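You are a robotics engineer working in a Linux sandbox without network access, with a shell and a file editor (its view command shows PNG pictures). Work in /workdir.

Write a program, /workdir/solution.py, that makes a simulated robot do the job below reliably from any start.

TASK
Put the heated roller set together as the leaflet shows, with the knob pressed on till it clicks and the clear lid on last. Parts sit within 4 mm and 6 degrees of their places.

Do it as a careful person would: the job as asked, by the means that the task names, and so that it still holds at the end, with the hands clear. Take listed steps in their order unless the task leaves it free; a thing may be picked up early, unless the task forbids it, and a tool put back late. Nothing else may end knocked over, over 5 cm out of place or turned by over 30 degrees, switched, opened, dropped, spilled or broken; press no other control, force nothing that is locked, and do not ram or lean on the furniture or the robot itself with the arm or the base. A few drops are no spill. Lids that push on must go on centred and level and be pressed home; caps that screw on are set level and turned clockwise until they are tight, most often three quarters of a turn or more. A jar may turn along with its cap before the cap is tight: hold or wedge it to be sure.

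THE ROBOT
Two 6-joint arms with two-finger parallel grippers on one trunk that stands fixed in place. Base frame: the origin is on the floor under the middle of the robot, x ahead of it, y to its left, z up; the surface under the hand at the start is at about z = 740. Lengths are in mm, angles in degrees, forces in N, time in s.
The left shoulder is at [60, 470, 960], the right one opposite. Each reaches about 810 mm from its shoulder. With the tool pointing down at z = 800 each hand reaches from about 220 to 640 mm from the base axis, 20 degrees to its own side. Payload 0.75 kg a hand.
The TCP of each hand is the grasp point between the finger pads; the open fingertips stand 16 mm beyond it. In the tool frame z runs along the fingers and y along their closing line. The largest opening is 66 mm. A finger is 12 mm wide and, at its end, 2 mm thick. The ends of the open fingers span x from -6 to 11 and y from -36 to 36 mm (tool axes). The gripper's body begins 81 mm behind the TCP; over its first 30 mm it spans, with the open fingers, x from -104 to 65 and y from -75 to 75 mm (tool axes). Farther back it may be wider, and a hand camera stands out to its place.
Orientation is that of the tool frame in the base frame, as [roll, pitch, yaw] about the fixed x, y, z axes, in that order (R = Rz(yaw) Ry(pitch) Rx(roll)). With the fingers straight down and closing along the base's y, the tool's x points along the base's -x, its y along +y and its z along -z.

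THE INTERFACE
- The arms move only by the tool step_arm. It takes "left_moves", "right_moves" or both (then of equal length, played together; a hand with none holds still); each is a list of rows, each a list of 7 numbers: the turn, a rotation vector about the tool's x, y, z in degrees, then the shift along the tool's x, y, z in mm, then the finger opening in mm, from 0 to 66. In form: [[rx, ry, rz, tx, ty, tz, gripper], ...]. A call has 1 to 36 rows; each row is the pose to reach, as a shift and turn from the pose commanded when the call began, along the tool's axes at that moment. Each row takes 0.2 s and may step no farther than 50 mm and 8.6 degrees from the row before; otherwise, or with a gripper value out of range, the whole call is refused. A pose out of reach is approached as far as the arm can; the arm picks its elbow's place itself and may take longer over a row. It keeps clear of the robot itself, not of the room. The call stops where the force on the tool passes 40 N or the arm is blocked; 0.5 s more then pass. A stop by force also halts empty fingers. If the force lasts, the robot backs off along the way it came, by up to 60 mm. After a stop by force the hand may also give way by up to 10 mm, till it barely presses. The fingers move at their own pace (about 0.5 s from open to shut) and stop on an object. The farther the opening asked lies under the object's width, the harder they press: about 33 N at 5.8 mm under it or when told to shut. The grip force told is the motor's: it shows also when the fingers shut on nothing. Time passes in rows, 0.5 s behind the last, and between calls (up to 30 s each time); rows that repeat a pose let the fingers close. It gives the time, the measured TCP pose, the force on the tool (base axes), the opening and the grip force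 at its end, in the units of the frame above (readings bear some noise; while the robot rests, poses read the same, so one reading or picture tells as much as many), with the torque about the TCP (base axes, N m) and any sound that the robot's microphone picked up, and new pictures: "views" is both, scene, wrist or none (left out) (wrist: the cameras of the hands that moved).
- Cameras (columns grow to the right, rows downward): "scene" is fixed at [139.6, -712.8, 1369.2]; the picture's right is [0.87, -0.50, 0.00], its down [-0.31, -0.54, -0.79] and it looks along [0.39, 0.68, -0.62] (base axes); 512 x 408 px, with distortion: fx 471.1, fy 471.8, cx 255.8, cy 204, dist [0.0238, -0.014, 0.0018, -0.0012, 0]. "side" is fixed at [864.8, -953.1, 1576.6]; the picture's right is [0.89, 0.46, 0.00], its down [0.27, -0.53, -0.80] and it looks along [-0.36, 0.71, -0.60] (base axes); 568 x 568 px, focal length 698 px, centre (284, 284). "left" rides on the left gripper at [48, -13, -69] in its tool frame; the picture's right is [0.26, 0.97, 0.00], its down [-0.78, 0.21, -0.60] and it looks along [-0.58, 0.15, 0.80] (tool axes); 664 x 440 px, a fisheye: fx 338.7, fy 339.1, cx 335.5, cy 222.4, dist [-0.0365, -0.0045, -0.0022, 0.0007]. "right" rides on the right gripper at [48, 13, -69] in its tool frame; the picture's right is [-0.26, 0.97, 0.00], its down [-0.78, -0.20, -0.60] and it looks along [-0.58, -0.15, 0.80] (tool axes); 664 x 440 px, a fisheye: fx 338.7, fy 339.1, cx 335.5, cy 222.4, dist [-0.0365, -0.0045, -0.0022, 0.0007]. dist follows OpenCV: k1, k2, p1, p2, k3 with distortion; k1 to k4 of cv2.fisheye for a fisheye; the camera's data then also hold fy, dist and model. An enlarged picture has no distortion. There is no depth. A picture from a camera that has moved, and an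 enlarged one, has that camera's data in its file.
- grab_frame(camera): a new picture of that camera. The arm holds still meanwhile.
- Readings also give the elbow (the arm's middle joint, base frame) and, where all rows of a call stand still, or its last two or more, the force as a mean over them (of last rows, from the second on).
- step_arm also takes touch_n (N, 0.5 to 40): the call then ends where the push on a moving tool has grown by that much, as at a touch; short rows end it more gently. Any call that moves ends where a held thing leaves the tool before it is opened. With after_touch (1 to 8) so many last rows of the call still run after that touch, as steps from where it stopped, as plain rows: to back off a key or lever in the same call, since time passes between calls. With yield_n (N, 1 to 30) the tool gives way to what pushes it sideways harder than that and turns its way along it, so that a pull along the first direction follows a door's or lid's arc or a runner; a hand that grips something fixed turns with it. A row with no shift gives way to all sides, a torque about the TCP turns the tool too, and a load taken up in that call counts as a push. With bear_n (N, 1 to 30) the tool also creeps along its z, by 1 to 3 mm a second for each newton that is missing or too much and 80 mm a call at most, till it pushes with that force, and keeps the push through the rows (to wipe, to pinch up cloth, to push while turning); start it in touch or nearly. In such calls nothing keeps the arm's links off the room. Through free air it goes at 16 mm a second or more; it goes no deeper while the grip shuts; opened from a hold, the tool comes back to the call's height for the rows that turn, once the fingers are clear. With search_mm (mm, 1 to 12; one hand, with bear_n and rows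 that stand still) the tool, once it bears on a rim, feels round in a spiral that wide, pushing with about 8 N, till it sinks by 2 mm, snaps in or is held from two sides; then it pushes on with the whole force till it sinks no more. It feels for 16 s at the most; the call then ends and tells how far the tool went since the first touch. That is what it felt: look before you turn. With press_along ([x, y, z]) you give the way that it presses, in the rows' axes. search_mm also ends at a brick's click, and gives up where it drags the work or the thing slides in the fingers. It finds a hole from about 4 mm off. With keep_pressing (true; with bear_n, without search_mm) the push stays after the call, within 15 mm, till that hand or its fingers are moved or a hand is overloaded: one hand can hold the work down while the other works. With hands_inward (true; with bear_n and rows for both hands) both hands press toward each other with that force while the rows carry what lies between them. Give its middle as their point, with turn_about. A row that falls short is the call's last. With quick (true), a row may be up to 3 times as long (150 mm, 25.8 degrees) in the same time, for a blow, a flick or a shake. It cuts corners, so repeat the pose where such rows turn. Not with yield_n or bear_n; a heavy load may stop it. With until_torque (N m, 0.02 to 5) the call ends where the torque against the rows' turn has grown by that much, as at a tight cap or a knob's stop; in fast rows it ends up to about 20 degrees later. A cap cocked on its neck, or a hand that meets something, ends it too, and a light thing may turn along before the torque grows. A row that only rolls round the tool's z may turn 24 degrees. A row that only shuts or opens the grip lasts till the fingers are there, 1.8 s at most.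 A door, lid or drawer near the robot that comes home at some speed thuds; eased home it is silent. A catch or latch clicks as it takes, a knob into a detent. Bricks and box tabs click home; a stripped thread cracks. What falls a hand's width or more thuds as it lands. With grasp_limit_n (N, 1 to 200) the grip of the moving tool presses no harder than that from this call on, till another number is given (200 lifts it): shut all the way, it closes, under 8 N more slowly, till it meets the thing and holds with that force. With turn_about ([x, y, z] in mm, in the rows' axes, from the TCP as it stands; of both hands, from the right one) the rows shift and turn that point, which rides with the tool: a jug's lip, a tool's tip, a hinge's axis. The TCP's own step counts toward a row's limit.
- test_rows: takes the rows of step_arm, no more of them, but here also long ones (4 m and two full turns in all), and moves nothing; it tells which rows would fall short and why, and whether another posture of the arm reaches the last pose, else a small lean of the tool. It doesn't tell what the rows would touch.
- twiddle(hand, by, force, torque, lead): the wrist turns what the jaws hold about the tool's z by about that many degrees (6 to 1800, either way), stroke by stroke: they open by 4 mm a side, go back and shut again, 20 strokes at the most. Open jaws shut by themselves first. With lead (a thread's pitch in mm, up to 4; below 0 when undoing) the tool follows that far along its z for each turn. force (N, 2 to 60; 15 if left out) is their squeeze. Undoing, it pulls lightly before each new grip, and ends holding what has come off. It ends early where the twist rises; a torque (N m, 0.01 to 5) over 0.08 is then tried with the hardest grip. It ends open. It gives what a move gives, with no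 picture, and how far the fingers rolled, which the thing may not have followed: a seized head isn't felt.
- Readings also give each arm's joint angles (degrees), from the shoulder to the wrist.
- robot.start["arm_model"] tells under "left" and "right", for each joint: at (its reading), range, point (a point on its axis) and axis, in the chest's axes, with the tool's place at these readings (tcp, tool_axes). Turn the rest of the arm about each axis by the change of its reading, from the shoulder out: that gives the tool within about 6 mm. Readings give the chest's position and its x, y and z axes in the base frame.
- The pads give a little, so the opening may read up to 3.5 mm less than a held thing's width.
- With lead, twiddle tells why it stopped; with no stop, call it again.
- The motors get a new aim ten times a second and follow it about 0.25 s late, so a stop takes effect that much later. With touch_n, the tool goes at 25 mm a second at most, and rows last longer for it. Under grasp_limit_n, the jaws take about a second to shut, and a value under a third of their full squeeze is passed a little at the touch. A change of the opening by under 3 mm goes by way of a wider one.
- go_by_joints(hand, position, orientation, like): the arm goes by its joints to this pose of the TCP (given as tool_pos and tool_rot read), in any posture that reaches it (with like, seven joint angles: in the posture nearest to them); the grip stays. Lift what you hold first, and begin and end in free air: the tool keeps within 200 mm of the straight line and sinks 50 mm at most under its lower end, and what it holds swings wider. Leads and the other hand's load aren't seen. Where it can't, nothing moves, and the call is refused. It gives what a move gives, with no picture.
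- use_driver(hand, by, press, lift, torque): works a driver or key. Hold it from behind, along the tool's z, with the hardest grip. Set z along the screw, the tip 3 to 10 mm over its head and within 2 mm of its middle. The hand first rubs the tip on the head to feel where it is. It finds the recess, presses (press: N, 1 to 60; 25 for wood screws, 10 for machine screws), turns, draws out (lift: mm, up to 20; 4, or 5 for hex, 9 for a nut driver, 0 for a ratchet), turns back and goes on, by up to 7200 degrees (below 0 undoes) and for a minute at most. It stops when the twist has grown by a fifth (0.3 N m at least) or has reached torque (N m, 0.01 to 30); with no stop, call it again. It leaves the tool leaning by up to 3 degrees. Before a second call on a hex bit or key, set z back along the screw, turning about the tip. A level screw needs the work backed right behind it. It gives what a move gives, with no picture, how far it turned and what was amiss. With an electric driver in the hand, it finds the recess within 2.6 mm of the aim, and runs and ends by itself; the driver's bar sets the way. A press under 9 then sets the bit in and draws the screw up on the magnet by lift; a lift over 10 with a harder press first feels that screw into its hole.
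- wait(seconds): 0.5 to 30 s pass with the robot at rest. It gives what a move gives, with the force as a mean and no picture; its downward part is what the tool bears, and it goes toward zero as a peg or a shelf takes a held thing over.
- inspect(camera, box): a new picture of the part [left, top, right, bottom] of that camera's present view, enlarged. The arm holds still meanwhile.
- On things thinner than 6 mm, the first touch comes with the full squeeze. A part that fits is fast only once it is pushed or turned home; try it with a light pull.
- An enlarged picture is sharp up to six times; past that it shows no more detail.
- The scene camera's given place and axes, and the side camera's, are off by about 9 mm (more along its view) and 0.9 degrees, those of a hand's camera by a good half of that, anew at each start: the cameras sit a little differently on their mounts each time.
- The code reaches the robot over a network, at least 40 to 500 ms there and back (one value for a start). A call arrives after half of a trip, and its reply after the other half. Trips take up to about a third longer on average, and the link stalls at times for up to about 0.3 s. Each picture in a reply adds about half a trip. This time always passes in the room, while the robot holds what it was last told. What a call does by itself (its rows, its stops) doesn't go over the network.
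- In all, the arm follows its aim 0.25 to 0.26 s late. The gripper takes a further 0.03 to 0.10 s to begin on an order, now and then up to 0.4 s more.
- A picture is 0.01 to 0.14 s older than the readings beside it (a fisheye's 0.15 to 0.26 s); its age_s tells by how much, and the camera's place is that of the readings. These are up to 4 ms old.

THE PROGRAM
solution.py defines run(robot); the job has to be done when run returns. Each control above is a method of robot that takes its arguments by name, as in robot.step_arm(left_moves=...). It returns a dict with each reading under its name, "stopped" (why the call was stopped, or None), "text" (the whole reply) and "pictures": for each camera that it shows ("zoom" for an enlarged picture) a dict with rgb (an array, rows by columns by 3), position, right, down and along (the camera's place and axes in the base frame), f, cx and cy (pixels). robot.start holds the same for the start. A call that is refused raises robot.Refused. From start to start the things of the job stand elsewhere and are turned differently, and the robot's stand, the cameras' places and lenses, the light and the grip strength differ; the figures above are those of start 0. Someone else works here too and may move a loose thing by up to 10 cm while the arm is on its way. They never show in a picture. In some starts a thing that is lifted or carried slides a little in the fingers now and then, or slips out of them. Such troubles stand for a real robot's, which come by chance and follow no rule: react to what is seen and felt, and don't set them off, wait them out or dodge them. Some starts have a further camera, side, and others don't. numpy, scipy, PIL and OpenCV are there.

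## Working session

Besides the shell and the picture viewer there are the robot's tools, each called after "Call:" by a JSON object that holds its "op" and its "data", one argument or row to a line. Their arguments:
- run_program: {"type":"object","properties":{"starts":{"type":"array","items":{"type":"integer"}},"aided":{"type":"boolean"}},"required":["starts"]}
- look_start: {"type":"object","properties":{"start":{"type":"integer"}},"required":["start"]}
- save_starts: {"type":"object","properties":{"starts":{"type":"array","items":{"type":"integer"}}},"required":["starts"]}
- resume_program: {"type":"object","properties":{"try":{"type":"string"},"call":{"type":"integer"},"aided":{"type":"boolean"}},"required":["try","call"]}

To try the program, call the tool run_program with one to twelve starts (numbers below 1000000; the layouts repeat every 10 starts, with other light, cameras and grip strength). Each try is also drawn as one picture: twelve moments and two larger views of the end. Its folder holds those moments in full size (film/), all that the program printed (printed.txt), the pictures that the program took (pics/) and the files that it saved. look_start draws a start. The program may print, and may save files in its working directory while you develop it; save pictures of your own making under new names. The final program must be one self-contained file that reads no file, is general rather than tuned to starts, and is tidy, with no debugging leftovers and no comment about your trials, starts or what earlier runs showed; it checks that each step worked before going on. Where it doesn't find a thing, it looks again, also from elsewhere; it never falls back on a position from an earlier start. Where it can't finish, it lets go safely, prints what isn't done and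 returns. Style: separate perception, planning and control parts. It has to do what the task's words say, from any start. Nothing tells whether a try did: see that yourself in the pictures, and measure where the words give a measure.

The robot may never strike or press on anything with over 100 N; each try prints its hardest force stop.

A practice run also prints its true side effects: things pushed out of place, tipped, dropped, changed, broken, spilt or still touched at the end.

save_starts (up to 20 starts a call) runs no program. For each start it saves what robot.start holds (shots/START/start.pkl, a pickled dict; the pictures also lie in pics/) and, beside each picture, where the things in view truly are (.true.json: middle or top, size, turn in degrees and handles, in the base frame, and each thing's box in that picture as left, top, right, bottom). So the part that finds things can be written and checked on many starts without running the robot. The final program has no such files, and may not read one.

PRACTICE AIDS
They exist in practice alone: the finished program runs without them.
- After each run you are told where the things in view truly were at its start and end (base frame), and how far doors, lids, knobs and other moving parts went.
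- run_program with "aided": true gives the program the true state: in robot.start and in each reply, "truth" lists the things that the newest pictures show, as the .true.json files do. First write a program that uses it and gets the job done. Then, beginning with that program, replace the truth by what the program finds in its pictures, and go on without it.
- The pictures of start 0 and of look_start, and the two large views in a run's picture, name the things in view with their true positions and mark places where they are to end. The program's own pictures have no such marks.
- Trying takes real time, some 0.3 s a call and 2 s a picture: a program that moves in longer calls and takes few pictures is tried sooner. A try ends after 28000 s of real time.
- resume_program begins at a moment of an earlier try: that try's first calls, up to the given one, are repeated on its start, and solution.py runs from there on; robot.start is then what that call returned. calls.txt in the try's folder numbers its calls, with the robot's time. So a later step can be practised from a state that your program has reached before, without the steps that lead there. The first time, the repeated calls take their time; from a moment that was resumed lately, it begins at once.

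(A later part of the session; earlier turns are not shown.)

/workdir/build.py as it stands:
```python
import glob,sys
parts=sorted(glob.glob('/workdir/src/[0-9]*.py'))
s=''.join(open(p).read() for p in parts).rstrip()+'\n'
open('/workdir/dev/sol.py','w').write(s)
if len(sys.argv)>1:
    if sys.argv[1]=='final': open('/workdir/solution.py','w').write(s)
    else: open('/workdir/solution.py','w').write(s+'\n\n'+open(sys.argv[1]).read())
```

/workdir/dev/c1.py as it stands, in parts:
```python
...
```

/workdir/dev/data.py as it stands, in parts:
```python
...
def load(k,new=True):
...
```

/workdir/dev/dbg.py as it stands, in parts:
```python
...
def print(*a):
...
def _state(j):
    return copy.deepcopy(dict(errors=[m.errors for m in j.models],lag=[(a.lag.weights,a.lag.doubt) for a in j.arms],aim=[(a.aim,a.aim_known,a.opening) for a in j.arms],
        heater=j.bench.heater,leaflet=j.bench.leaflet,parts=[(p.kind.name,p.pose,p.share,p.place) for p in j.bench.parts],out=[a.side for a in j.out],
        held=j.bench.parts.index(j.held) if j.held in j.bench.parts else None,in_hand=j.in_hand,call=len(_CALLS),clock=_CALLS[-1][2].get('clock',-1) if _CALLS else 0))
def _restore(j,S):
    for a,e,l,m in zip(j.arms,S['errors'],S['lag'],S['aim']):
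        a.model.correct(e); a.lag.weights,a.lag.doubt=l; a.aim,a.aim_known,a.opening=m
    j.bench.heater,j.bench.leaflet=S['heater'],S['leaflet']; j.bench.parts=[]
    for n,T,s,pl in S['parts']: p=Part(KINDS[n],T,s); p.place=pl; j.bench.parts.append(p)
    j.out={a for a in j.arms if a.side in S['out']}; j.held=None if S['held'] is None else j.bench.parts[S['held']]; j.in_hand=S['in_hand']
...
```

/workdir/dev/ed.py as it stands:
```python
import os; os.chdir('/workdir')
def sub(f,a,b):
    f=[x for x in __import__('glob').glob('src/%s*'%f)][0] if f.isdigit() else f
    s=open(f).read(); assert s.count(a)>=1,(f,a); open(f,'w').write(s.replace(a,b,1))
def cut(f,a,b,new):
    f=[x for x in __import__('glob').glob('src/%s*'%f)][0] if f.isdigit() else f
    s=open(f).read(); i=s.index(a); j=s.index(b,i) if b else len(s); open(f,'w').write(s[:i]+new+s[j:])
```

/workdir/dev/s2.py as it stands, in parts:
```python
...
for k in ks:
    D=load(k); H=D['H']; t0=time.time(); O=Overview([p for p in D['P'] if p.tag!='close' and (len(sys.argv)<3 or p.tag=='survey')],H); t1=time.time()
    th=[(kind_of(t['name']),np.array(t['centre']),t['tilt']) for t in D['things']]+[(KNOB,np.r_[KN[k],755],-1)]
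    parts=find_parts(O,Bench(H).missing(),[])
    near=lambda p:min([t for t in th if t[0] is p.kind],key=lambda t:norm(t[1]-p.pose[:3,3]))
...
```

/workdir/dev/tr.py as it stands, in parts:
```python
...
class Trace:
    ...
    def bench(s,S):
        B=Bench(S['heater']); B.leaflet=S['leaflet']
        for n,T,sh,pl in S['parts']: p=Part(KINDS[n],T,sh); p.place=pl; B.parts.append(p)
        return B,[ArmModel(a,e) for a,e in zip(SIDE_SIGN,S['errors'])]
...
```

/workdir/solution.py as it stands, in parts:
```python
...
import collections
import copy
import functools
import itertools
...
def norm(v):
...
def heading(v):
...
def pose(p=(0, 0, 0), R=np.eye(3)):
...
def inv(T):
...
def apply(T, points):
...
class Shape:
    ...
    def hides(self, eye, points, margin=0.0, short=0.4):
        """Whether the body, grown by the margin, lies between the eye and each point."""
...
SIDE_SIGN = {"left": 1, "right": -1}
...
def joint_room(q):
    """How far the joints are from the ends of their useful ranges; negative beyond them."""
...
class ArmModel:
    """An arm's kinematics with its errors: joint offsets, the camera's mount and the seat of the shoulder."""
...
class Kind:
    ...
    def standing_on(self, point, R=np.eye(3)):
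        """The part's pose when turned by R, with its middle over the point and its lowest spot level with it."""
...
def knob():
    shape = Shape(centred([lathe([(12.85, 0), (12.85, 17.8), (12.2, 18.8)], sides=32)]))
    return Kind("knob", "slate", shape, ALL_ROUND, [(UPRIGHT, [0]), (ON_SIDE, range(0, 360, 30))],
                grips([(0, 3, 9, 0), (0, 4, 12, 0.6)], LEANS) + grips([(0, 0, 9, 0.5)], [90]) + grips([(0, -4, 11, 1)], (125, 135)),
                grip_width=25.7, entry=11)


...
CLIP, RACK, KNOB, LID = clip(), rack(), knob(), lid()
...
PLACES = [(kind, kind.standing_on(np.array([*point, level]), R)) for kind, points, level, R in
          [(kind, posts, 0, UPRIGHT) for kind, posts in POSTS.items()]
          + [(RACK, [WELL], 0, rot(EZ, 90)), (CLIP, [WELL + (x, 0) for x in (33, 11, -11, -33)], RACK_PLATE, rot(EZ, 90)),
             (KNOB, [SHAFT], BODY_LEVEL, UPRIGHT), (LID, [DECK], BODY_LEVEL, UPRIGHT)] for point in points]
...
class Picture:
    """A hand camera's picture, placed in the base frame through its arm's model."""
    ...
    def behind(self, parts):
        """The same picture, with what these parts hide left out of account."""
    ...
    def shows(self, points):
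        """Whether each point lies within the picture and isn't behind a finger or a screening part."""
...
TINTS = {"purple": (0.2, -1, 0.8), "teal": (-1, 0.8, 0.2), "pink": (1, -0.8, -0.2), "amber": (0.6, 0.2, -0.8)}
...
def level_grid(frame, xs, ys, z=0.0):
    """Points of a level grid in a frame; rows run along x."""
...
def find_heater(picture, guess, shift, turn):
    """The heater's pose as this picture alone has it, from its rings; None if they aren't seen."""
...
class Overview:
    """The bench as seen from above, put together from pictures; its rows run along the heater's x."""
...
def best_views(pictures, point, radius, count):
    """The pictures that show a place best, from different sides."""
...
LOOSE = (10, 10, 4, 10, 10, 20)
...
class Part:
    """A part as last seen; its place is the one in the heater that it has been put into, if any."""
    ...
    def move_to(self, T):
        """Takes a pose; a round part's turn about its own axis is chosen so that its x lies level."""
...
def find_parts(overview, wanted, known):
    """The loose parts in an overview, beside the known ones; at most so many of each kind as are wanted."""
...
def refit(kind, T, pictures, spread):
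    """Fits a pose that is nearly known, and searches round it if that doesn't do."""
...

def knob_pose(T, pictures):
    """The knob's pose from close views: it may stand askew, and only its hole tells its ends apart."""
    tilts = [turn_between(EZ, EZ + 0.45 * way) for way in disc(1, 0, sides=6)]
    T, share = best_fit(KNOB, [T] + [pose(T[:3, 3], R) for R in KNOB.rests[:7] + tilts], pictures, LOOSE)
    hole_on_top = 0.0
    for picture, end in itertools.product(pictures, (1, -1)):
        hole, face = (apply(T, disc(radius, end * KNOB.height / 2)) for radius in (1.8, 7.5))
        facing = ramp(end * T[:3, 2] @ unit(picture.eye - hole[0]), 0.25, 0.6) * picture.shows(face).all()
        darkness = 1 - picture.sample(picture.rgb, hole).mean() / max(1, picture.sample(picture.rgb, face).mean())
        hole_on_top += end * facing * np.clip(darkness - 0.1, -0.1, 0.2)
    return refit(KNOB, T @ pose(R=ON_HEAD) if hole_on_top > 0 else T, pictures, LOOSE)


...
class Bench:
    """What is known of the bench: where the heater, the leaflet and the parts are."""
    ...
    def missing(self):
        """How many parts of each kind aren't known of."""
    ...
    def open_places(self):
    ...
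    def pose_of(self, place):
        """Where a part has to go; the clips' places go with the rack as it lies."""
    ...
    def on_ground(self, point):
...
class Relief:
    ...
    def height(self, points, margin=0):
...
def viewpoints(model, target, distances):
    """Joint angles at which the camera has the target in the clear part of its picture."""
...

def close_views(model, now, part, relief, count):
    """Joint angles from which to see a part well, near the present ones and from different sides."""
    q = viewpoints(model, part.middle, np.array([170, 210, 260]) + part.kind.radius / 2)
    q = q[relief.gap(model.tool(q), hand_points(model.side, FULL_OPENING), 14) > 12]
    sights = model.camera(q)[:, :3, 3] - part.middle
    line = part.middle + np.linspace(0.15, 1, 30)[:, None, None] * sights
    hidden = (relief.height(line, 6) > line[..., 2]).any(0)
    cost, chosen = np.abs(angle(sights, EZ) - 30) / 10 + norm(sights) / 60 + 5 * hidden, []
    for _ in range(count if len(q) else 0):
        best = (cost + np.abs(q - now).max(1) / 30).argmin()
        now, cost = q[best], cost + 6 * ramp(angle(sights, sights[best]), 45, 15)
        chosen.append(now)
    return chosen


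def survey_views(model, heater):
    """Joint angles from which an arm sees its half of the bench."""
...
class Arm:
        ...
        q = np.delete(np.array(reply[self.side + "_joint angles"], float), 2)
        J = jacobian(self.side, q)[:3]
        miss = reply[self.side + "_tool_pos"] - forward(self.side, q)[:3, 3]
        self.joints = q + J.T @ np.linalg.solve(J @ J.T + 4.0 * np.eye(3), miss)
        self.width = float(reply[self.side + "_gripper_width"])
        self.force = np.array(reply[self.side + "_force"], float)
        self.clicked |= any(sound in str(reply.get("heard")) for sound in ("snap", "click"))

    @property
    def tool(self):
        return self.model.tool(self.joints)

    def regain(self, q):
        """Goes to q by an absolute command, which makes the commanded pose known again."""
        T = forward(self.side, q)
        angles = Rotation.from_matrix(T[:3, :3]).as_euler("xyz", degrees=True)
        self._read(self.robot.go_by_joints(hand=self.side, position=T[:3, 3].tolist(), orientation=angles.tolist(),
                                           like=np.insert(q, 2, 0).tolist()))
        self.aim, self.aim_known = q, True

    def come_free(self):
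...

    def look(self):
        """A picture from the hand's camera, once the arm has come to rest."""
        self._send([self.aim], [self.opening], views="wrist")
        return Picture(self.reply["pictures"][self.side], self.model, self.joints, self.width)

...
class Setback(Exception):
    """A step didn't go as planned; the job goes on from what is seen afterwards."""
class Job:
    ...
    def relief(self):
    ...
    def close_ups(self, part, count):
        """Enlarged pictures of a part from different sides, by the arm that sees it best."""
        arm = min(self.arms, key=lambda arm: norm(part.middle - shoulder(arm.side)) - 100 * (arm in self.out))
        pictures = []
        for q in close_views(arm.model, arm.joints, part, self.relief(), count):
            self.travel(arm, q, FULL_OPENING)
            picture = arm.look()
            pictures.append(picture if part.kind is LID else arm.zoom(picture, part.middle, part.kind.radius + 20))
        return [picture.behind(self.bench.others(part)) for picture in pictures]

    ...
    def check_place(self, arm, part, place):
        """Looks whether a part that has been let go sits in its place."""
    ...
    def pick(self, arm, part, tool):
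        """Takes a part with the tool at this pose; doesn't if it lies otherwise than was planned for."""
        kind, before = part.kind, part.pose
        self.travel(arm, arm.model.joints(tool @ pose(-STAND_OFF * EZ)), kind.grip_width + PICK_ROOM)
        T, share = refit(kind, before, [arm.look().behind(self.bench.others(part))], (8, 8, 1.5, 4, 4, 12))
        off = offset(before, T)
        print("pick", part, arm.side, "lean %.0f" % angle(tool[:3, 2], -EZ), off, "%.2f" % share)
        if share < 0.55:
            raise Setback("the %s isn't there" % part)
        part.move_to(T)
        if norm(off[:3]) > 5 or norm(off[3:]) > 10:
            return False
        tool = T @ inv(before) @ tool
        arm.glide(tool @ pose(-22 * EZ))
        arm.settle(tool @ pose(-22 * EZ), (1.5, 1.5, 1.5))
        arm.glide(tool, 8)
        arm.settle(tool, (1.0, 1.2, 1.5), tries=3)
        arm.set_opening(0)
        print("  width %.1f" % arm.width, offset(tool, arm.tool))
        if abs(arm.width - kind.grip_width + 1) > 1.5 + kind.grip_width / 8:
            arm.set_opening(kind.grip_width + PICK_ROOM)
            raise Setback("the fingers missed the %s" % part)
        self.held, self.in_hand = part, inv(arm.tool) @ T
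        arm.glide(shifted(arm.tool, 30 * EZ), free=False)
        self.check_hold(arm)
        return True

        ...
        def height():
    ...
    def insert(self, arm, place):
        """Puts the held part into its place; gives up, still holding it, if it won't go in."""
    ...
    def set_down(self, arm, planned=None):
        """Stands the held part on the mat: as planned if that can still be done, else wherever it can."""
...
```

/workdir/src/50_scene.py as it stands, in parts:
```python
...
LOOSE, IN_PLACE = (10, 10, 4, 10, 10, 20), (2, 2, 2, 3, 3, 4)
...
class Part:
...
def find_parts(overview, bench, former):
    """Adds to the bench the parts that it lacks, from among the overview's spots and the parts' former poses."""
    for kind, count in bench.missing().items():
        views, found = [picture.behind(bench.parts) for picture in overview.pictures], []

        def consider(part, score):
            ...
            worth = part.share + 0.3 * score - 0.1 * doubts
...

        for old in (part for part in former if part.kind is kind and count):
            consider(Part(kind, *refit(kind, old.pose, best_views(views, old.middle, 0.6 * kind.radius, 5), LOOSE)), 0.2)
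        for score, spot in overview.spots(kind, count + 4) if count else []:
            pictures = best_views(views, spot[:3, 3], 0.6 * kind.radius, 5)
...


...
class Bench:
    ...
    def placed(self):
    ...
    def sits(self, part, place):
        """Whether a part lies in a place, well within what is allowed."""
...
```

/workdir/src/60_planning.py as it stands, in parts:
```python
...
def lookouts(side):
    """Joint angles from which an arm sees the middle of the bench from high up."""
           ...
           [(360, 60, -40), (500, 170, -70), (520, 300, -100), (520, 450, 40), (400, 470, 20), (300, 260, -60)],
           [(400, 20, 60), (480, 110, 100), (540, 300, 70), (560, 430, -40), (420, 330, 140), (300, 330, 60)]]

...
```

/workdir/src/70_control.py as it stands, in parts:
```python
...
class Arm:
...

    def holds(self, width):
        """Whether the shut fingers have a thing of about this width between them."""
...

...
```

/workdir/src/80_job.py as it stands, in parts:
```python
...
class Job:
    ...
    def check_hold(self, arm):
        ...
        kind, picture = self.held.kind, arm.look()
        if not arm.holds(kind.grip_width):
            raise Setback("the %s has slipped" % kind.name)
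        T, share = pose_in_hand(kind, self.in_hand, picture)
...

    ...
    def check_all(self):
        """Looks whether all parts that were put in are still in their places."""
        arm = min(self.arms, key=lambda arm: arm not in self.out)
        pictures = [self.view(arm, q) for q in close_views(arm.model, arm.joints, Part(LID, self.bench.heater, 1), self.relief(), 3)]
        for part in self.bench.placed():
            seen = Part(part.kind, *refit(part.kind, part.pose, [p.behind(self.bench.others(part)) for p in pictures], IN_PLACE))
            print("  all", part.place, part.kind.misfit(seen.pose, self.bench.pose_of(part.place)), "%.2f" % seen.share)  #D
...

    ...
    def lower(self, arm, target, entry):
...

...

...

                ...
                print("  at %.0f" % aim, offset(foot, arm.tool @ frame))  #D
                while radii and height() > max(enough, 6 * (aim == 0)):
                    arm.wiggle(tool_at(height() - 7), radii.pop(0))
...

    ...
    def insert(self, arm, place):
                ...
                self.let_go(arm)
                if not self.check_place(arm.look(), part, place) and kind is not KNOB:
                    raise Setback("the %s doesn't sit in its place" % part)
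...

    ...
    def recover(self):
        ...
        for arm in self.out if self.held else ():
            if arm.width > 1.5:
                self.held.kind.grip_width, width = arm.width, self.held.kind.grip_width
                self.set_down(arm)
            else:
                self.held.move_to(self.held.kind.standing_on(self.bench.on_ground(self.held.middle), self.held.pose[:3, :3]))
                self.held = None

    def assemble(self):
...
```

```bash
cd /workdir && for s in 21 24 26 27 28 29; do grep -A14 "pick knob" runs/019_start$s/log.txt | grep -E " at |WIG|press|relax|left|over|TEXT" | cut -d']' -f2- | cut -c1-70 | tr '\n' '|' | cut -c1-700; echo; done; grep -h "w [0-9]\.[0-9]$" runs/019*/log.txt | awk '{print $NF}' | tr '\n' ' '
```

```text
 pick knob at [310 176 749] left lean 18 [ 0.9  1.   1.3 -1.   0.1 -0.|   over [-0.3  0.3 -0.  -0.1 -0.  -0.2] 52.0|   at 4 [ 1.7 -1.8  8.6 -0.6 -0.4 -0.2]|   WIGGLE [ 0.5  0.3  1.9  0.1 -0.   0.2]| TEXT heard: snap|   press 6 [0.2 0.8 0.4] [ 0.4 -3.8  6.2]|   relax [0.1 0.9 0.5] [-1.4  1.3 -3.4]|   left [0.7 1.6 0.6] 0.99| pick lid at [548 374 800] left lean 45 [ 1.1 -2.4 -0.3  0.2 -0.3  0. |

 pick knob at [362 402 756] left lean 22 [-0.4  0.5  0.7 -0.  -0.2  0.|   over [-1.2  0.3  1.   0.   0.   0.1] 79.0|   at 0 [ 0.5 -1.5  2.5 -0.3  0.   0.3]|   at -3 [ 1.2 -2.5  2.2 -0.6 -0.2 -0.1]| pick knob at [388   9 757] left lean 22 [ 0.8 -1.1  0.4 -0.1  0.6  0.|   over [-0.4 -0.5 -0.1 -0.2  0.3  0.1] 63.0|   at 4 [ 0.6 -0.1  4.9 -0.  -0.1 -0. ]|   at 0 [ 0.5 -0.3  1.  -0.   0.   0.1]| TEXT heard: snap|   press 6 [ 1.1  0.4 -0.2] [ 2.4 -3.3  8.1]|   relax [ 1.   0.5 -0.1] [ 0.9 -1.2 -2.3]|   left [0.7 1.  0.9] 0.98| pick lid at [570 407 798] left lean 3 [ 0.6  0.2 -1.1  0.2 -0.2 -0.1]|

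 pick knob at [330 237 754] left lean 32 [-1.8 -0.3  1.   0.3  0.1  2.|   over [ 0.6 -0.1  0.5  0.  -0.1 -0.1] 80.0|   at 4 [ 1.2 -0.8  9.7  0.  -0.3  0.4]|   WIGGLE [ 0.2 -0.1  4.3  0.1 -0.4 -0.2]|   at 0 [ 0.1 -0.5  3.4 -0.3 -0.3 -0. ]|   at -3 [ 0.6 -0.6  3.  -0.3 -0.4 -0. ]|   WIGGLE [ 0.8 -0.8  3.1  0.1 -0.5  0.4]|   WIGGLE [ 0.6 -1.   3.7 -0.2 -0.5  0.2]|   press 6 [ 0.8 -0.8  3.1] [-1.3  2.7  8. ]| TEXT heard: snap|   press 12 [-0.1 -0.5  1.6] [ 1.2  0.3 14.6]|

 pick knob at [353 415 756] left lean 19 [ 0.1 -1.4  0.7  0.7 -0.1  0.|   over [-0.6 -0.  -0.4  0.  -0.1 -0.3] 54.0|   at 4 [ 0.8  0.8  3.7 -0.  -0.1  0.3]|   at 0 [ 0.9  0.3  0.8  0.  -0.2  0.1]| TEXT heard: snap|   press 6 [ 0.4 -0.3 -0.4] [ 3.  -1.6  8.8]|   relax [ 0.5 -0.  -0.3] [ 0.2  1.4 -0.9]|   left [0.7 1.5 1. ] 0.95| pick lid at [545 363 798] left lean 51 [ 0.1 -2.9  0.1  0.3 -0.1 -0.1|

 pick knob at [335 344 751] left lean 11 [ 0.1 -0.8  1.7  0.8  0.4  0.|   over [ 0.4 -0.3  0.3 -0.1 -0.1  0.2] 54.0|   at 4 [ 1.4 -0.9  7.4 -0.2 -0.3  0.2]|   at 0 [ 1.1 -0.2  2.1 -0.1 -0.2  0.2]| TEXT heard: snap|   at -3 [ 0.9 -0.2 -0.  -0.3 -0.1  0.2]|   press 6 [ 0.1  0.3 -0.4] [-0.6  2.   7.6]|   relax [ 0.   0.2 -0.6] [ 0.4 -1.5 -2.2]|   left [0.7 1.4 0.7] 0.99|

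 pick knob at [372 467 755] left lean 9 [-0.2 -0.3  0.2 -0.2  1.  -0.6|   over [ 0.4 -0.   0.4 -0.1  0.1  0. ] 56.0|   at 4 [ 1.   0.6  4.   0.  -0.1 -0.1]|   at 0 [ 0.8  0.   1.1  0.  -0.2 -0.2]| TEXT heard: snap|   press 6 [ 0.7  0.7 -0.7] [ 2.6 -3.1  9.8]|   relax [ 0.4  0.4 -0.7] [ 0.9 -1.7 -2.4]|   left [0.5 1.5 0.8] 0.97| pick lid at [575 360 798] left lean 51 [-0.9 -3.1  0.6  0.1 -0.2  0. |

3.1 3.1 2.9 2.9 3.0 3.0 2.8 2.8 2.7 2.7 2.7 2.7 2.7 2.7 
```

```bash
cd /workdir && cat > /tmp/e3.py <<'EOF'
import sys; sys.path.insert(0,'/workdir/dev')
from ed import *
sub('00','import copy\n','import contextlib\nimport copy\n')
sub('30','grip_width=25.7, entry=11)','grip_width=25.7, entry=11, slack=6)')
sub('80','while radii and height() > max(enough, 6 * (aim == 0)):','while radii and height() > max(enough, self.held.kind.slack):')
sub('80','''        if not arm.holds(kind.grip_width):
            raise Setback("the %s has slipped" % kind.name)''','''        if arm.empty:
            raise Setback("the %s has slipped out" % kind.name)''')
sub('80','''        if not arm.holds(kind.grip_width):
            arm.set''','''        if abs(arm.width - kind.grip_width + 1) > 1.5 + kind.grip_width / 8:
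            arm.set''')
cut('70','    def holds(self','    def look(','')
sub('70','''    def regain(''','''    @property
    def empty(self):
        return self.width < 0.8

    def regain(''')
sub('80','''            if arm.width > 1.5:
                self.held.kind.grip_width, width = arm.width, self.held.kind.grip_width
                self.set_down(arm)
            else:
                self.held.move_to(self.held.kind.standing_on(self.bench.on_ground(self.held.middle), self.held.pose[:3, :3]))
                self.held = None
''','''            if arm.empty:
                part, self.held = self.held, None
                part.move_to(part.kind.standing_on(self.bench.on_ground((arm.tool @ self.in_hand)[:3, 3]), part.pose[:3, :3]))
            else:
                self.set_down(arm)
''')
sub('80','if not self.check_place(arm.look(), part, place) and kind is not KNOB:','if kind is not KNOB and not self.check_place(arm.look(), part, place):')
sub('80','''        for part in self.bench.placed():
            seen''','''        for part in (part for part in self.bench.placed() if part.kind is not KNOB):
            seen''')
sub('80','close_views(arm.model, arm.joints, Part(LID, self.bench.heater, 1), self.relief(), 3)]','close_views(arm.model, arm.joints, middle, 130, self.relief(), 3)]')
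sub('80','''        arm = min(self.arms, key=lambda arm: arm not in self.out)
''','''        arm, middle = min(self.arms, key=lambda arm: arm not in self.out), apply(self.bench.heater, (0, 0, 30))
''')
sub('80','close_views(arm.model, arm.joints, part, self.relief(), count)','close_views(arm.model, arm.joints, part.middle, part.kind.radius, self.relief(), count)')
sub('60','def close_views(model, now, part, relief, count):','def close_views(model, now, middle, radius, relief, count):')
sub('60','to see a part well','to see a thing well')
sub('60','viewpoints(model, part.middle, np.array([170, 210, 260]) + part.kind.radius / 2)','viewpoints(model, middle, np.array([170, 210, 260]) + radius / 2)')
sub('60','[:, :3, 3] - part.middle\n    line = part.middle +','[:, :3, 3] - middle\n    line = middle +')
sub('50','''            consider(Part(kind, *refit(kind, old.pose, best_views(views, old.middle, 0.6 * kind.radius, 5), LOOSE)), 0.2)
''','''            pictures = best_views(views, old.middle, 0.6 * kind.radius, 5)
            consider(Part(kind, *refit(kind, old.pose, pictures, LOOSE)) if pictures else Part(kind, old.pose, 0.65), 0.2)
''')
sub('50','def knob_pose(','''def find_seated(pictures, bench):
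    """Adds to the bench the coloured parts that are seen sitting in open places."""
    for place in bench.open_places():
        kind, T = PLACES[place][0], bench.pose_of(place)
        if kind.colour in TINTS and bench.missing()[kind]:
            views = best_views([picture.behind(bench.parts) for picture in pictures], T[:3, 3], 0.6 * kind.radius, 3)
            part = Part(kind, *refit(kind, T, views, IN_PLACE))
            if part.share > 0.7 and bench.sits(part, place):
                part.place = place
                bench.parts.append(part)


def knob_pose(''')
sub('build.py',"if sys.argv[1]=='final': open('/workdir/solution.py','w').write(s)","if sys.argv[1]=='final': open('/workdir/solution.py','w').write(''.join(l for l in s.splitlines(True) if not l.rstrip().endswith('#D')))")
sub('dev/dbg.py',"heater=j.bench.heater,leaflet","heater=j.bench.heater,frame=j.bench.frame,leaflet")
sub('dev/dbg.py',"j.bench.parts=[]","j.bench.parts=[]; j.bench.frame=S.get('frame',S['heater'])")
sub('dev/tr.py',"B.leaflet=S['leaflet']","B.leaflet=S['leaflet']; B.frame=S.get('frame',S['heater'])")
sub('dev/s2.py',"or p.tag=='survey')],H)","or p.tag=='survey')],Bench(H))")
sub('dev/s2.py',"parts=find_parts(O,Bench(H).missing(),[])","B=Bench(H); find_parts(O,B,[]); parts=B.parts")
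EOF
python3 /tmp/e3.py && python3 build.py && cd dev && cat > t1.py <<'EOF'
from tr import *
G=pose((500,0,793))
for k in (21,24,26,27,28,29):
    t=Trace(19,k); p=t.pics[0]; d=dict(p['data'],rgb=cv2.imread(t.dir+'/p000.jpg')[...,::-1].copy())
    P=Picture(d,ArmModel('left'),p['joints'],p['opening']); t0=time.time(); T=find_heater(P,G,280,45)
    print(k,None if T is None else (T[:3,3],heading(T[:3,0])),'%.1f'%(time.time()-t0))
for k in (0,5):
    D=load(k); p=D['P'][0]; p.model=ArmModel(p.model.side); p.place(); T=find_heater(p,G,280,45); print(k,p.tag,None if T is None else (T[:3,3],heading(T[:3,0])))
B=Bench(pose((565,69,793)))
for s in SIDE_SIGN:
    print(s,[joint_room(q).round() for q in lookouts(s)])
    M=ArmModel(s)
    for r in range(3):
        q=survey_views(M,B,r); print(r,len(q),joint_room(q).round())
# coverage of the table
cells=level_grid(np.eye(4),np.arange(290,800,20.),np.arange(-520,600,20.),760).reshape(-1,3); ims=[]
for r in range(3):
    n=np.zeros(len(cells))
    for s in SIDE_SIGN:
        for q in survey_views(ArmModel(s),B,r):
            P=Picture(d,ArmModel(s),q,66.); sg=P.eye-cells
            n+=P.shows(cells)*(sg[:,2]/norm(sg)**2*P.focal[0]>0.4)*~Overview.IN_THE_WAY.hides(apply(inv(B.heater),P.eye),apply(inv(B.heater),cells),3.)
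    ims.append(n.reshape(26,-1))
for im in ims:
    print('\n'.join(''.join(str(int(min(v,9))) if v else '.' for v in row[::-1]) for row in im[::-2])); print()
EOF
OMP_NUM_THREADS=1 python3 t1.py
```

```text
21 (array([572.04,  75.09, 798.24]), np.float64(2.191907540558221)) 2.6
24 (array([550.77,  52.29, 797.  ]), np.float64(-1.5640343001894543)) 2.7
26 (array([560.55,  60.  , 793.09]), np.float64(-3.208884956146494)) 2.6
27 (array([565.08,  44.91, 799.58]), np.float64(-6.128970300236336)) 2.6
28 (array([575.64,  84.52, 791.26]), np.float64(-3.1338011407752875)) 2.7
29 (array([571.91,  79.55, 795.64]), np.float64(-1.8762851452097162)) 2.7
0 cal (array([567.85,  54.41, 801.02]), np.float64(-1.621978418067428))
5 cal (array([624.74,   0.14, 793.66]), np.float64(-0.3512705507037196))
left [np.float64(20.0), np.float64(19.0), np.float64(31.0)]
0 6 [36. 24. 22. 26. 38. 42.]
1 6 [26. 20. 29. 33. 41. 42.]
2 4 [26. 27.  9. 42.]
right [np.float64(20.0), np.float64(19.0), np.float64(31.0)]
0 6 [36. 24. 22. 26. 38. 42.]
1 6 [26. 20. 29. 33. 41. 42.]
2 4 [26. 27.  9. 42.]
11112233333333332222222111111211111122222223333333333221
12222222333334432222222111111.11111122222223443333322222
11122222233344432221111111111.12222222222223444333222222
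22122233334445532331...........1133334443323554443333222
2444444433444465444..............44434455445644443344444
3344455444445545444..............55666655545455444445544
4344455555555645555..............55666666665465555555544
3444555555554454554..............45555555554544555555554
3345554444444434463..............45665555644344444444555
33444555555543235556666666644644666666665553234555555544
33345555543333334444444333333433333344444443333334555554
22255433333333333433333333333233333333333433333333333455
21123333333333222223333333322222333333332222233333333332

111....12223333333333211...11211...11233333333332221....
12221111223333333333322..112222211..22333333333332211112
2222211.13333333333321......11122...122333333333331.1122
2222221.223444344442...........12122113354443444322.1222
2222233222245555443..............23455444445555422223322
2233333222345654443..............44557655444565432223333
3333333323454445444..............54467755545444543233333
2333333444334444344..............55557765434444334443333
2333333343334444444..............55555554444444333433333
22333333233344433333333345554445665444433333444333233333
22222332223333333332233445677877654433223333333332223322
2222221..11222222222224455568886555442222222222211..1222
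22222......1222223332223345444445433222333222221......22

111....111122222222221...............122222222221111....
2221..111112222222221111...........111122222222211111..1
22222211111222222221111.............11112222222211111222
22222222211123333332..................123333332111222222
3333222222222333321..................1111233332222222223
3333332222223332221..................1111222333222222333
3444333322223333322..................1112233333222233334
3333332333323333322................111222233333233332333
3333333322344433322..............11111122233344432233333
21222223332334444332............111111123344443323332222
11111133333333344422222222111.11122222222444333333333111
11113333333333333322222222112221122222222333333333333331
12233333333333332211111111122222111111111223333333333333
```

```bash
cd /workdir && python3 - <<'EOF'
import sys; sys.path.insert(0,'/workdir/dev')
from ed import *
sub('60','[(400, 20, 60), (480, 110, 100), (540, 300, 70), (560, 430, -40), (420, 330, 140), (300, 330, 60)]','[(400, 40, 30), (510, 170, 20), (540, 300, 70), (560, 430, -40), (430, 310, -140), (300, 330, 60)]')
EOF
python3 build.py && cd dev && python3 -c "
from data import *
B=Bench(pose((565,69,793)))
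print([joint_room(survey_views(ArmModel(s),B,2)).round() for s in SIDE_SIGN])"; (OMP_NUM_THREADS=1 python3 s2.py 0 x > /tmp/a.txt 2>&1 & OMP_NUM_THREADS=1 python3 s2.py 1 x > /tmp/b.txt 2>&1; wait; cat /tmp/a.txt /tmp/b.txt); cd .. && python3 build.py dev/dbg.py
```

```text
[array([ 4., 13., 26., 27., 38., 42.]), array([ 4., 13., 26., 27., 38., 42.])]
0 17 [562.  68.] -0.0 la 0.78, cl 0.74, kn 0.92 !e5 !t26(-1) 1.0 9.5
2 17 [565.  69.] 0.0 ra 0.82 !t5(0), kn 0.98 0.9 8.8
14 17 [566.  70.] -0.0 li 0.76, la 0.80, kn 0.82 !e7 !t8(-1) 0.9 11.1
6 17 [572.  71.] 0.0 me 0.80, cl 0.69, kn 0.97 !e9 !t84(-1) 0.9 11.2
8 17 [571.  60.] -1.0 li 0.86 !e5, cl 0.89 !e5, kn 0.88 !t17(-1) 0.9 8.0
11 17 [565.  67.] -0.0 la 0.76, kn 0.92 !e7 1.0 10.6
13 17 [565.  65.] 0.0 me 0.79, ra 0.89 !t8(0), kn 0.88 !t9(-1) 0.9 8.7
5 17 [617.  26.] 1.0 li 0.77 !e5, la 0.91 !e6, cl 0.94 !e6, cl 0.93 !e7, cl 0.85 !e6, ra 0.83 !e5, kn 0.94 !e6 0.9 10.4
17 17 [563.  69.] 0.0 ra 0.88 !t7(0), kn 0.95 !e12 0.9 8.4
19 17 [578.  71.] 0.0 la 0.75, cl 0.88 !e5, kn 0.93 !e16 !t23(-1) 0.9 10.5
```

Call:
{"op": "run_program", "data": {
  "starts": [20,25,30,35,31,32,33,34]
}}

```text
start 20: the program ran to its end; ended at 1250 s after 577 calls; force stops 0; side effects: none; picture: runs/020_start20/film.png
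truly, at the start (base frame, mm): large hair roller middle [561.0, -350.0, 771.0], turned -102.0 degrees; large hair roller middle [729.0, -191.0, 758.0], turned -101.0 degrees; large hair roller middle [455.0, -190.0, 779.0], turned -10.0 degrees; large hair roller middle [443.0, -368.0, 771.0], turned 4.0 degrees; medium hair roller middle [641.0, -239.0, 779.0], turned -177.0 degrees; medium hair roller middle [321.0, 186.0, 771.0], turned 23.0 degrees; medium hair roller middle [563.0, -238.0, 779.0], turned 49.0 degrees; small hair roller middle [320.0, -216.0, 771.0], turned -49.0 degrees; small hair roller middle [371.0, -369.0, 752.0], turned 10.0 degrees; small hair roller middle [601.0, -166.0, 779.0], turned -5.0 degrees; clip rack middle [407.0, -106.0, 761.0], turned -96.0 degrees; claw clip middle [371.0, 124.0, 767.0], turned 3.0 degrees; claw clip middle [327.0, 53.0, 759.0], turned -104.0 degrees; claw clip middle [578.0, 267.0, 767.0], turned 130.0 degrees; claw clip middle [408.0, 36.0, 767.0], turned -127.0 degrees; clear heater lid middle [546.0, 384.0, 800.0], turned -179.0 degrees
truly, at the end (base frame, mm): large hair roller middle [621.0, -19.0, 824.0], turned -162.0 degrees; large hair roller middle [620.0, 155.0, 824.0], turned -66.0 degrees; large hair roller middle [619.0, 97.0, 824.0], turned -175.0 degrees; large hair roller middle [620.0, 39.0, 824.0], turned -143.0 degrees; medium hair roller middle [567.0, 106.0, 824.0], turned -86.0 degrees; medium hair roller middle [568.0, 52.0, 824.0], turned -113.0 degrees; medium hair roller middle [567.0, 157.0, 824.0], turned 124.0 degrees; small hair roller middle [518.0, 105.0, 824.0], turned 41.0 degrees; small hair roller middle [517.0, 158.0, 824.0], turned 179.0 degrees; small hair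 roller middle [518.0, 52.0, 824.0], turned 39.0 degrees; clip rack middle [546.0, -11.0, 806.0], turned -90.0 degrees; claw clip middle [579.0, -11.0, 818.0], turned -90.0 degrees; claw clip middle [558.0, -10.0, 818.0], turned -89.0 degrees; claw clip middle [513.0, -11.0, 818.0], turned 90.0 degrees; claw clip middle [535.0, -11.0, 818.0], turned 90.0 degrees; clear heater lid middle [569.0, 69.0, 836.0], turned -90.0 degrees
setbacks 0 jams 0 [577 p143] The set is put together. [577 p143] real 1090 s

start 25: the program ran to its end; ended at 1413 s after 632 calls; force stops 0; side effects: none; picture: runs/020_start25/film.png
truly, at the start (base frame, mm): large hair roller middle [699.0, -237.0, 779.0], turned -14.0 degrees; large hair roller middle [352.0, -172.0, 771.0], turned 122.0 degrees; large hair roller middle [522.0, -439.0, 771.0], turned 4.0 degrees; large hair roller middle [417.0, -91.0, 779.0], turned -52.0 degrees; medium hair roller middle [403.0, -399.0, 771.0], turned 134.0 degrees; medium hair roller middle [667.0, -161.0, 779.0], turned 52.0 degrees; medium hair roller middle [561.0, -253.0, 779.0], turned 142.0 degrees; small hair roller middle [539.0, -157.0, 779.0], turned 131.0 degrees; small hair roller middle [479.0, -369.0, 779.0], turned -59.0 degrees; small hair roller middle [424.0, 110.0, 779.0], turned 123.0 degrees; clip rack middle [387.0, 172.0, 761.0], turned -96.0 degrees; claw clip middle [443.0, 343.0, 767.0], turned 93.0 degrees; claw clip middle [355.0, 280.0, 749.0], turned -107.0 degrees; claw clip middle [354.0, 395.0, 749.0], turned -90.0 degrees; claw clip middle [392.0, -34.0, 767.0], turned -108.0 degrees; clear heater lid middle [627.0, 309.0, 800.0], turned 100.0 degrees
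truly, at the end (base frame, mm): large hair roller middle [671.0, 105.0, 824.0], turned 30.0 degrees; large hair roller middle [670.0, 48.0, 824.0], turned -173.0 degrees; large hair roller middle [670.0, -69.0, 824.0], turned -70.0 degrees; large hair roller middle [671.0, -10.0, 824.0], turned -126.0 degrees; medium hair roller middle [616.0, 2.0, 824.0], turned 87.0 degrees; medium hair roller middle [617.0, 108.0, 824.0], turned 99.0 degrees; medium hair roller middle [618.0, 55.0, 824.0], turned -125.0 degrees; small hair roller middle [567.0, 107.0, 824.0], turned 162.0 degrees; small hair roller middle [568.0, 55.0, 824.0], turned -130.0 degrees; small hair roller middle [567.0, 2.0, 824.0], turned -130.0 degrees; clip rack middle [595.0, -61.0, 806.0], turned 90.0 degrees; claw clip middle [608.0, -61.0, 818.0], turned -90.0 degrees; claw clip middle [563.0, -61.0, 818.0], turned 90.0 degrees; claw clip middle [585.0, -61.0, 818.0], turned 90.0 degrees; claw clip middle [629.0, -61.0, 818.0], turned -90.0 degrees; clear heater lid middle [619.0, 19.0, 836.0], turned 90.0 degrees
setbacks 0 jams 0 [632 p143] The set is put together. [632 p143] real 1161 s

start 30: the program ran to its end; ended at 1359 s after 709 calls; force stops 0; side effects: none; picture: runs/020_start30/film.png
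truly, at the start (base frame, mm): large hair roller middle [561.0, -350.0, 771.0], turned -102.0 degrees; large hair roller middle [729.0, -190.0, 758.0], turned -101.0 degrees; large hair roller middle [455.0, -190.0, 779.0], turned -10.0 degrees; large hair roller middle [443.0, -368.0, 771.0], turned 4.0 degrees; medium hair roller middle [641.0, -239.0, 779.0], turned -177.0 degrees; medium hair roller middle [321.0, 186.0, 771.0], turned 23.0 degrees; medium hair roller middle [563.0, -238.0, 779.0], turned 49.0 degrees; small hair roller middle [321.0, -216.0, 771.0], turned -49.0 degrees; small hair roller middle [371.0, -369.0, 752.0], turned 10.0 degrees; small hair roller middle [601.0, -166.0, 779.0], turned -5.0 degrees; clip rack middle [407.0, -106.0, 761.0], turned -96.0 degrees; claw clip middle [371.0, 124.0, 767.0], turned 3.0 degrees; claw clip middle [327.0, 53.0, 759.0], turned -104.0 degrees; claw clip middle [578.0, 267.0, 767.0], turned 130.0 degrees; claw clip middle [408.0, 36.0, 767.0], turned -126.0 degrees; clear heater lid middle [546.0, 384.0, 800.0], turned -179.0 degrees
truly, at the end (base frame, mm): large hair roller middle [619.0, -19.0, 824.0], turned -130.0 degrees; large hair roller middle [617.0, 155.0, 824.0], turned 114.0 degrees; large hair roller middle [617.0, 98.0, 824.0], turned -115.0 degrees; large hair roller middle [618.0, 39.0, 824.0], turned -175.0 degrees; medium hair roller middle [565.0, 52.0, 824.0], turned -90.0 degrees; medium hair roller middle [563.0, 104.0, 824.0], turned -112.0 degrees; medium hair roller middle [564.0, 157.0, 824.0], turned 138.0 degrees; small hair roller middle [515.0, 51.0, 824.0], turned -80.0 degrees; small hair roller middle [514.0, 103.0, 824.0], turned 104.0 degrees; small hair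 roller middle [512.0, 157.0, 824.0], turned 100.0 degrees; clip rack middle [543.0, -14.0, 806.0], turned -89.0 degrees; claw clip middle [576.0, -13.0, 818.0], turned -88.0 degrees; claw clip middle [554.0, -14.0, 818.0], turned -89.0 degrees; claw clip middle [509.0, -14.0, 818.0], turned -89.0 degrees; claw clip middle [532.0, -15.0, 818.0], turned 91.0 degrees; clear heater lid middle [567.0, 68.0, 836.0], turned 91.0 degrees
setbacks 2 jams 1 [709 p178] The set is put together. [709 p178] real 1190 s

start 35: the program ran to its end; ended at 1259 s after 646 calls; force stops 0; side effects: none; picture: runs/020_start35/film.png
truly, at the start (base frame, mm): large hair roller middle [699.0, -237.0, 779.0], turned -14.0 degrees; large hair roller middle [352.0, -172.0, 771.0], turned 122.0 degrees; large hair roller middle [522.0, -439.0, 771.0], turned 4.0 degrees; large hair roller middle [417.0, -91.0, 779.0], turned -52.0 degrees; medium hair roller middle [403.0, -399.0, 771.0], turned 134.0 degrees; medium hair roller middle [667.0, -161.0, 779.0], turned 52.0 degrees; medium hair roller middle [561.0, -253.0, 779.0], turned 142.0 degrees; small hair roller middle [539.0, -157.0, 779.0], turned 131.0 degrees; small hair roller middle [479.0, -369.0, 779.0], turned -59.0 degrees; small hair roller middle [424.0, 110.0, 779.0], turned 123.0 degrees; clip rack middle [387.0, 172.0, 761.0], turned -96.0 degrees; claw clip middle [443.0, 343.0, 767.0], turned 93.0 degrees; claw clip middle [355.0, 280.0, 749.0], turned -107.0 degrees; claw clip middle [354.0, 395.0, 749.0], turned -90.0 degrees; claw clip middle [392.0, -34.0, 767.0], turned -108.0 degrees; clear heater lid middle [627.0, 309.0, 800.0], turned 100.0 degrees
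truly, at the end (base frame, mm): large hair roller middle [671.0, 105.0, 824.0], turned 31.0 degrees; large hair roller middle [671.0, -68.0, 824.0], turned 48.0 degrees; large hair roller middle [670.0, -11.0, 824.0], turned -55.0 degrees; large hair roller middle [671.0, 47.0, 824.0], turned 8.0 degrees; medium hair roller middle [618.0, 55.0, 824.0], turned -163.0 degrees; medium hair roller middle [617.0, 109.0, 824.0], turned 99.0 degrees; medium hair roller middle [618.0, 3.0, 824.0], turned 96.0 degrees; small hair roller middle [568.0, 56.0, 824.0], turned 55.0 degrees; small hair roller middle [568.0, 108.0, 824.0], turned -27.0 degrees; small hair roller middle [568.0, 2.0, 824.0], turned -164.0 degrees; clip rack middle [596.0, -61.0, 806.0], turned 90.0 degrees; claw clip middle [608.0, -62.0, 818.0], turned -90.0 degrees; claw clip middle [564.0, -60.0, 818.0], turned 90.0 degrees; claw clip middle [586.0, -60.0, 818.0], turned 91.0 degrees; claw clip middle [629.0, -61.0, 818.0], turned -90.0 degrees; clear heater lid middle [619.0, 19.0, 836.0], turned 90.0 degrees
setbacks 0 jams 0 [646 p145] The set is put together. [646 p145] real 1170 s

start 31: the program ran to its end; ended at 1202 s after 605 calls; force stops 0; side effects: none; picture: runs/020_start31/film.png
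truly, at the start (base frame, mm): large hair roller middle [726.0, -199.0, 758.0], turned -92.0 degrees; large hair roller middle [366.0, -304.0, 779.0], turned -31.0 degrees; large hair roller middle [600.0, -100.0, 779.0], turned 134.0 degrees; large hair roller middle [399.0, -125.0, 779.0], turned -85.0 degrees; medium hair roller middle [426.0, -352.0, 771.0], turned -17.0 degrees; medium hair roller middle [613.0, -371.0, 771.0], turned 151.0 degrees; medium hair roller middle [584.0, -296.0, 779.0], turned 22.0 degrees; small hair roller middle [306.0, -101.0, 752.0], turned -87.0 degrees; small hair roller middle [368.0, -366.0, 771.0], turned 24.0 degrees; small hair roller middle [444.0, -249.0, 779.0], turned 7.0 degrees; clip rack middle [397.0, 36.0, 761.0], turned 165.0 degrees; claw clip middle [374.0, 137.0, 767.0], turned -107.0 degrees; claw clip middle [307.0, -18.0, 749.0], turned 91.0 degrees; claw clip middle [310.0, 127.0, 759.0], turned 67.0 degrees; claw clip middle [321.0, 296.0, 759.0], turned -11.0 degrees; clear heater lid middle [550.0, 375.0, 800.0], turned -64.0 degrees
truly, at the end (base frame, mm): large hair roller middle [620.0, 155.0, 824.0], turned -77.0 degrees; large hair roller middle [621.0, 39.0, 824.0], turned 15.0 degrees; large hair roller middle [620.0, 96.0, 824.0], turned -88.0 degrees; large hair roller middle [619.0, -19.0, 824.0], turned -115.0 degrees; medium hair roller middle [567.0, 106.0, 824.0], turned 42.0 degrees; medium hair roller middle [567.0, 159.0, 824.0], turned 166.0 degrees; medium hair roller middle [568.0, 52.0, 824.0], turned -17.0 degrees; small hair roller middle [517.0, 105.0, 824.0], turned 122.0 degrees; small hair roller middle [518.0, 53.0, 824.0], turned -9.0 degrees; small hair roller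 middle [517.0, 158.0, 824.0], turned 23.0 degrees; clip rack middle [546.0, -12.0, 806.0], turned -91.0 degrees; claw clip middle [536.0, -12.0, 818.0], turned -91.0 degrees; claw clip middle [557.0, -13.0, 818.0], turned -91.0 degrees; claw clip middle [513.0, -12.0, 818.0], turned -91.0 degrees; claw clip middle [580.0, -12.0, 818.0], turned 90.0 degrees; clear heater lid middle [569.0, 69.0, 836.0], turned -90.0 degrees
setbacks 1 jams 0 [605 p159] The set is put together. [605 p159] real 1079 s

start 32: the program ran to its end; ended at 1179 s after 589 calls; force stops 0; side effects: none; picture: runs/020_start32/film.png
truly, at the start (base frame, mm): large hair roller middle [328.0, -348.0, 771.0], turned -53.0 degrees; large hair roller middle [315.0, -124.0, 771.0], turned 48.0 degrees; large hair roller middle [397.0, -127.0, 779.0], turned -47.0 degrees; large hair roller middle [518.0, -157.0, 779.0], turned 168.0 degrees; medium hair roller middle [561.0, -386.0, 771.0], turned 136.0 degrees; medium hair roller middle [639.0, -198.0, 779.0], turned -106.0 degrees; medium hair roller middle [500.0, -234.0, 779.0], turned 34.0 degrees; small hair roller middle [389.0, -352.0, 771.0], turned -138.0 degrees; small hair roller middle [507.0, -101.0, 779.0], turned -144.0 degrees; small hair roller middle [605.0, -270.0, 779.0], turned 73.0 degrees; clip rack middle [344.0, 157.0, 761.0], turned -102.0 degrees; claw clip middle [303.0, 377.0, 759.0], turned 80.0 degrees; claw clip middle [353.0, 14.0, 767.0], turned 134.0 degrees; claw clip middle [311.0, -64.0, 759.0], turned 60.0 degrees; claw clip middle [321.0, 67.0, 759.0], turned 3.0 degrees; clear heater lid middle [567.0, 429.0, 800.0], turned -105.0 degrees
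truly, at the end (base frame, mm): large hair roller middle [620.0, 97.0, 824.0], turned -8.0 degrees; large hair roller middle [620.0, 39.0, 824.0], turned 123.0 degrees; large hair roller middle [620.0, -19.0, 824.0], turned -78.0 degrees; large hair roller middle [621.0, 155.0, 824.0], turned -148.0 degrees; medium hair roller middle [568.0, 52.0, 824.0], turned 77.0 degrees; medium hair roller middle [568.0, 158.0, 824.0], turned -42.0 degrees; medium hair roller middle [567.0, 106.0, 824.0], turned -86.0 degrees; small hair roller middle [518.0, 52.0, 824.0], turned -152.0 degrees; small hair roller middle [517.0, 106.0, 824.0], turned -113.0 degrees; small hair roller middle [518.0, 158.0, 824.0], turned 133.0 degrees; clip rack middle [545.0, -13.0, 806.0], turned -90.0 degrees; claw clip middle [511.0, -14.0, 818.0], turned -90.0 degrees; claw clip middle [534.0, -12.0, 818.0], turned -90.0 degrees; claw clip middle [578.0, -14.0, 818.0], turned -90.0 degrees; claw clip middle [556.0, -13.0, 818.0], turned -90.0 degrees; clear heater lid middle [570.0, 69.0, 836.0], turned 90.0 degrees
setbacks 0 jams 0 [589 p137] The set is put together. [589 p137] real 1056 s

start 33: the program ran to its end; ended at 1272 s after 589 calls; force stops 0; side effects: none; picture: runs/020_start33/film.png
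truly, at the start (base frame, mm): large hair roller middle [393.0, 101.0, 779.0], turned 172.0 degrees; large hair roller middle [533.0, -378.0, 758.0], turned -9.0 degrees; large hair roller middle [517.0, -262.0, 779.0], turned -57.0 degrees; large hair roller middle [316.0, -263.0, 771.0], turned 28.0 degrees; medium hair roller middle [613.0, -317.0, 779.0], turned 94.0 degrees; medium hair roller middle [322.0, 71.0, 771.0], turned 79.0 degrees; medium hair roller middle [418.0, -420.0, 771.0], turned 77.0 degrees; small hair roller middle [425.0, -264.0, 779.0], turned 26.0 degrees; small hair roller middle [386.0, -152.0, 779.0], turned 72.0 degrees; small hair roller middle [594.0, -227.0, 779.0], turned 74.0 degrees; clip rack middle [383.0, -17.0, 761.0], turned 0.0 degrees; claw clip middle [312.0, 425.0, 759.0], turned -149.0 degrees; claw clip middle [374.0, 422.0, 767.0], turned 81.0 degrees; claw clip middle [314.0, -92.0, 759.0], turned -146.0 degrees; claw clip middle [321.0, 123.0, 759.0], turned -100.0 degrees; clear heater lid middle [545.0, 338.0, 800.0], turned 0.0 degrees
truly, at the end (base frame, mm): large hair roller middle [619.0, 40.0, 824.0], turned -83.0 degrees; large hair roller middle [620.0, -18.0, 824.0], turned -137.0 degrees; large hair roller middle [620.0, 97.0, 824.0], turned -71.0 degrees; large hair roller middle [620.0, 156.0, 824.0], turned 57.0 degrees; medium hair roller middle [567.0, 158.0, 824.0], turned -41.0 degrees; medium hair roller middle [568.0, 52.0, 824.0], turned -161.0 degrees; medium hair roller middle [567.0, 106.0, 824.0], turned 78.0 degrees; small hair roller middle [518.0, 53.0, 824.0], turned 0.0 degrees; small hair roller middle [518.0, 105.0, 824.0], turned 116.0 degrees; small hair roller middle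 [518.0, 158.0, 824.0], turned -106.0 degrees; clip rack middle [546.0, -12.0, 806.0], turned -90.0 degrees; claw clip middle [535.0, -11.0, 818.0], turned 89.0 degrees; claw clip middle [511.0, -11.0, 818.0], turned -89.0 degrees; claw clip middle [579.0, -12.0, 818.0], turned 90.0 degrees; claw clip middle [558.0, -12.0, 818.0], turned 89.0 degrees; clear heater lid middle [569.0, 69.0, 836.0], turned -90.0 degrees
setbacks 0 jams 0 [589 p141] The set is put together. [589 p141] real 1045 s

start 34: the program ran to its end; ended at 1302 s after 641 calls; force stops 0; side effects: none; picture: runs/020_start34/film.png
truly, at the start (base frame, mm): large hair roller middle [595.0, -377.0, 771.0], turned 73.0 degrees; large hair roller middle [620.0, -170.0, 779.0], turned -82.0 degrees; large hair roller middle [596.0, -282.0, 779.0], turned 13.0 degrees; large hair roller middle [383.0, -361.0, 771.0], turned -160.0 degrees; medium hair roller middle [314.0, -73.0, 771.0], turned -45.0 degrees; medium hair roller middle [564.0, -172.0, 779.0], turned 4.0 degrees; medium hair roller middle [488.0, -192.0, 779.0], turned -22.0 degrees; small hair roller middle [436.0, -209.0, 779.0], turned 60.0 degrees; small hair roller middle [443.0, -102.0, 779.0], turned -149.0 degrees; small hair roller middle [596.0, -92.0, 779.0], turned -139.0 degrees; clip rack middle [392.0, 37.0, 761.0], turned -1.0 degrees; claw clip middle [352.0, 255.0, 767.0], turned -14.0 degrees; claw clip middle [305.0, 70.0, 749.0], turned -77.0 degrees; claw clip middle [312.0, -115.0, 749.0], turned -104.0 degrees; claw clip middle [307.0, 177.0, 749.0], turned 114.0 degrees; clear heater lid middle [571.0, 405.0, 799.0], turned 170.0 degrees
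truly, at the end (base frame, mm): large hair roller middle [620.0, -20.0, 824.0], turned 165.0 degrees; large hair roller middle [620.0, 156.0, 824.0], turned -7.0 degrees; large hair roller middle [621.0, 97.0, 824.0], turned 73.0 degrees; large hair roller middle [620.0, 39.0, 824.0], turned -119.0 degrees; medium hair roller middle [567.0, 52.0, 824.0], turned 30.0 degrees; medium hair roller middle [568.0, 157.0, 824.0], turned 41.0 degrees; medium hair roller middle [567.0, 105.0, 824.0], turned 40.0 degrees; small hair roller middle [517.0, 106.0, 824.0], turned 40.0 degrees; small hair roller middle [518.0, 52.0, 824.0], turned -107.0 degrees; small hair roller middle [517.0, 158.0, 824.0], turned -64.0 degrees; clip rack middle [546.0, -12.0, 806.0], turned -90.0 degrees; claw clip middle [579.0, -13.0, 818.0], turned -91.0 degrees; claw clip middle [512.0, -12.0, 818.0], turned 90.0 degrees; claw clip middle [557.0, -13.0, 818.0], turned 90.0 degrees; claw clip middle [534.0, -11.0, 818.0], turned -90.0 degrees; clear heater lid middle [569.0, 69.0, 836.0], turned -90.0 degrees
setbacks 0 jams 1 [641 p150] The set is put together. [641 p150] real 1149 s
```

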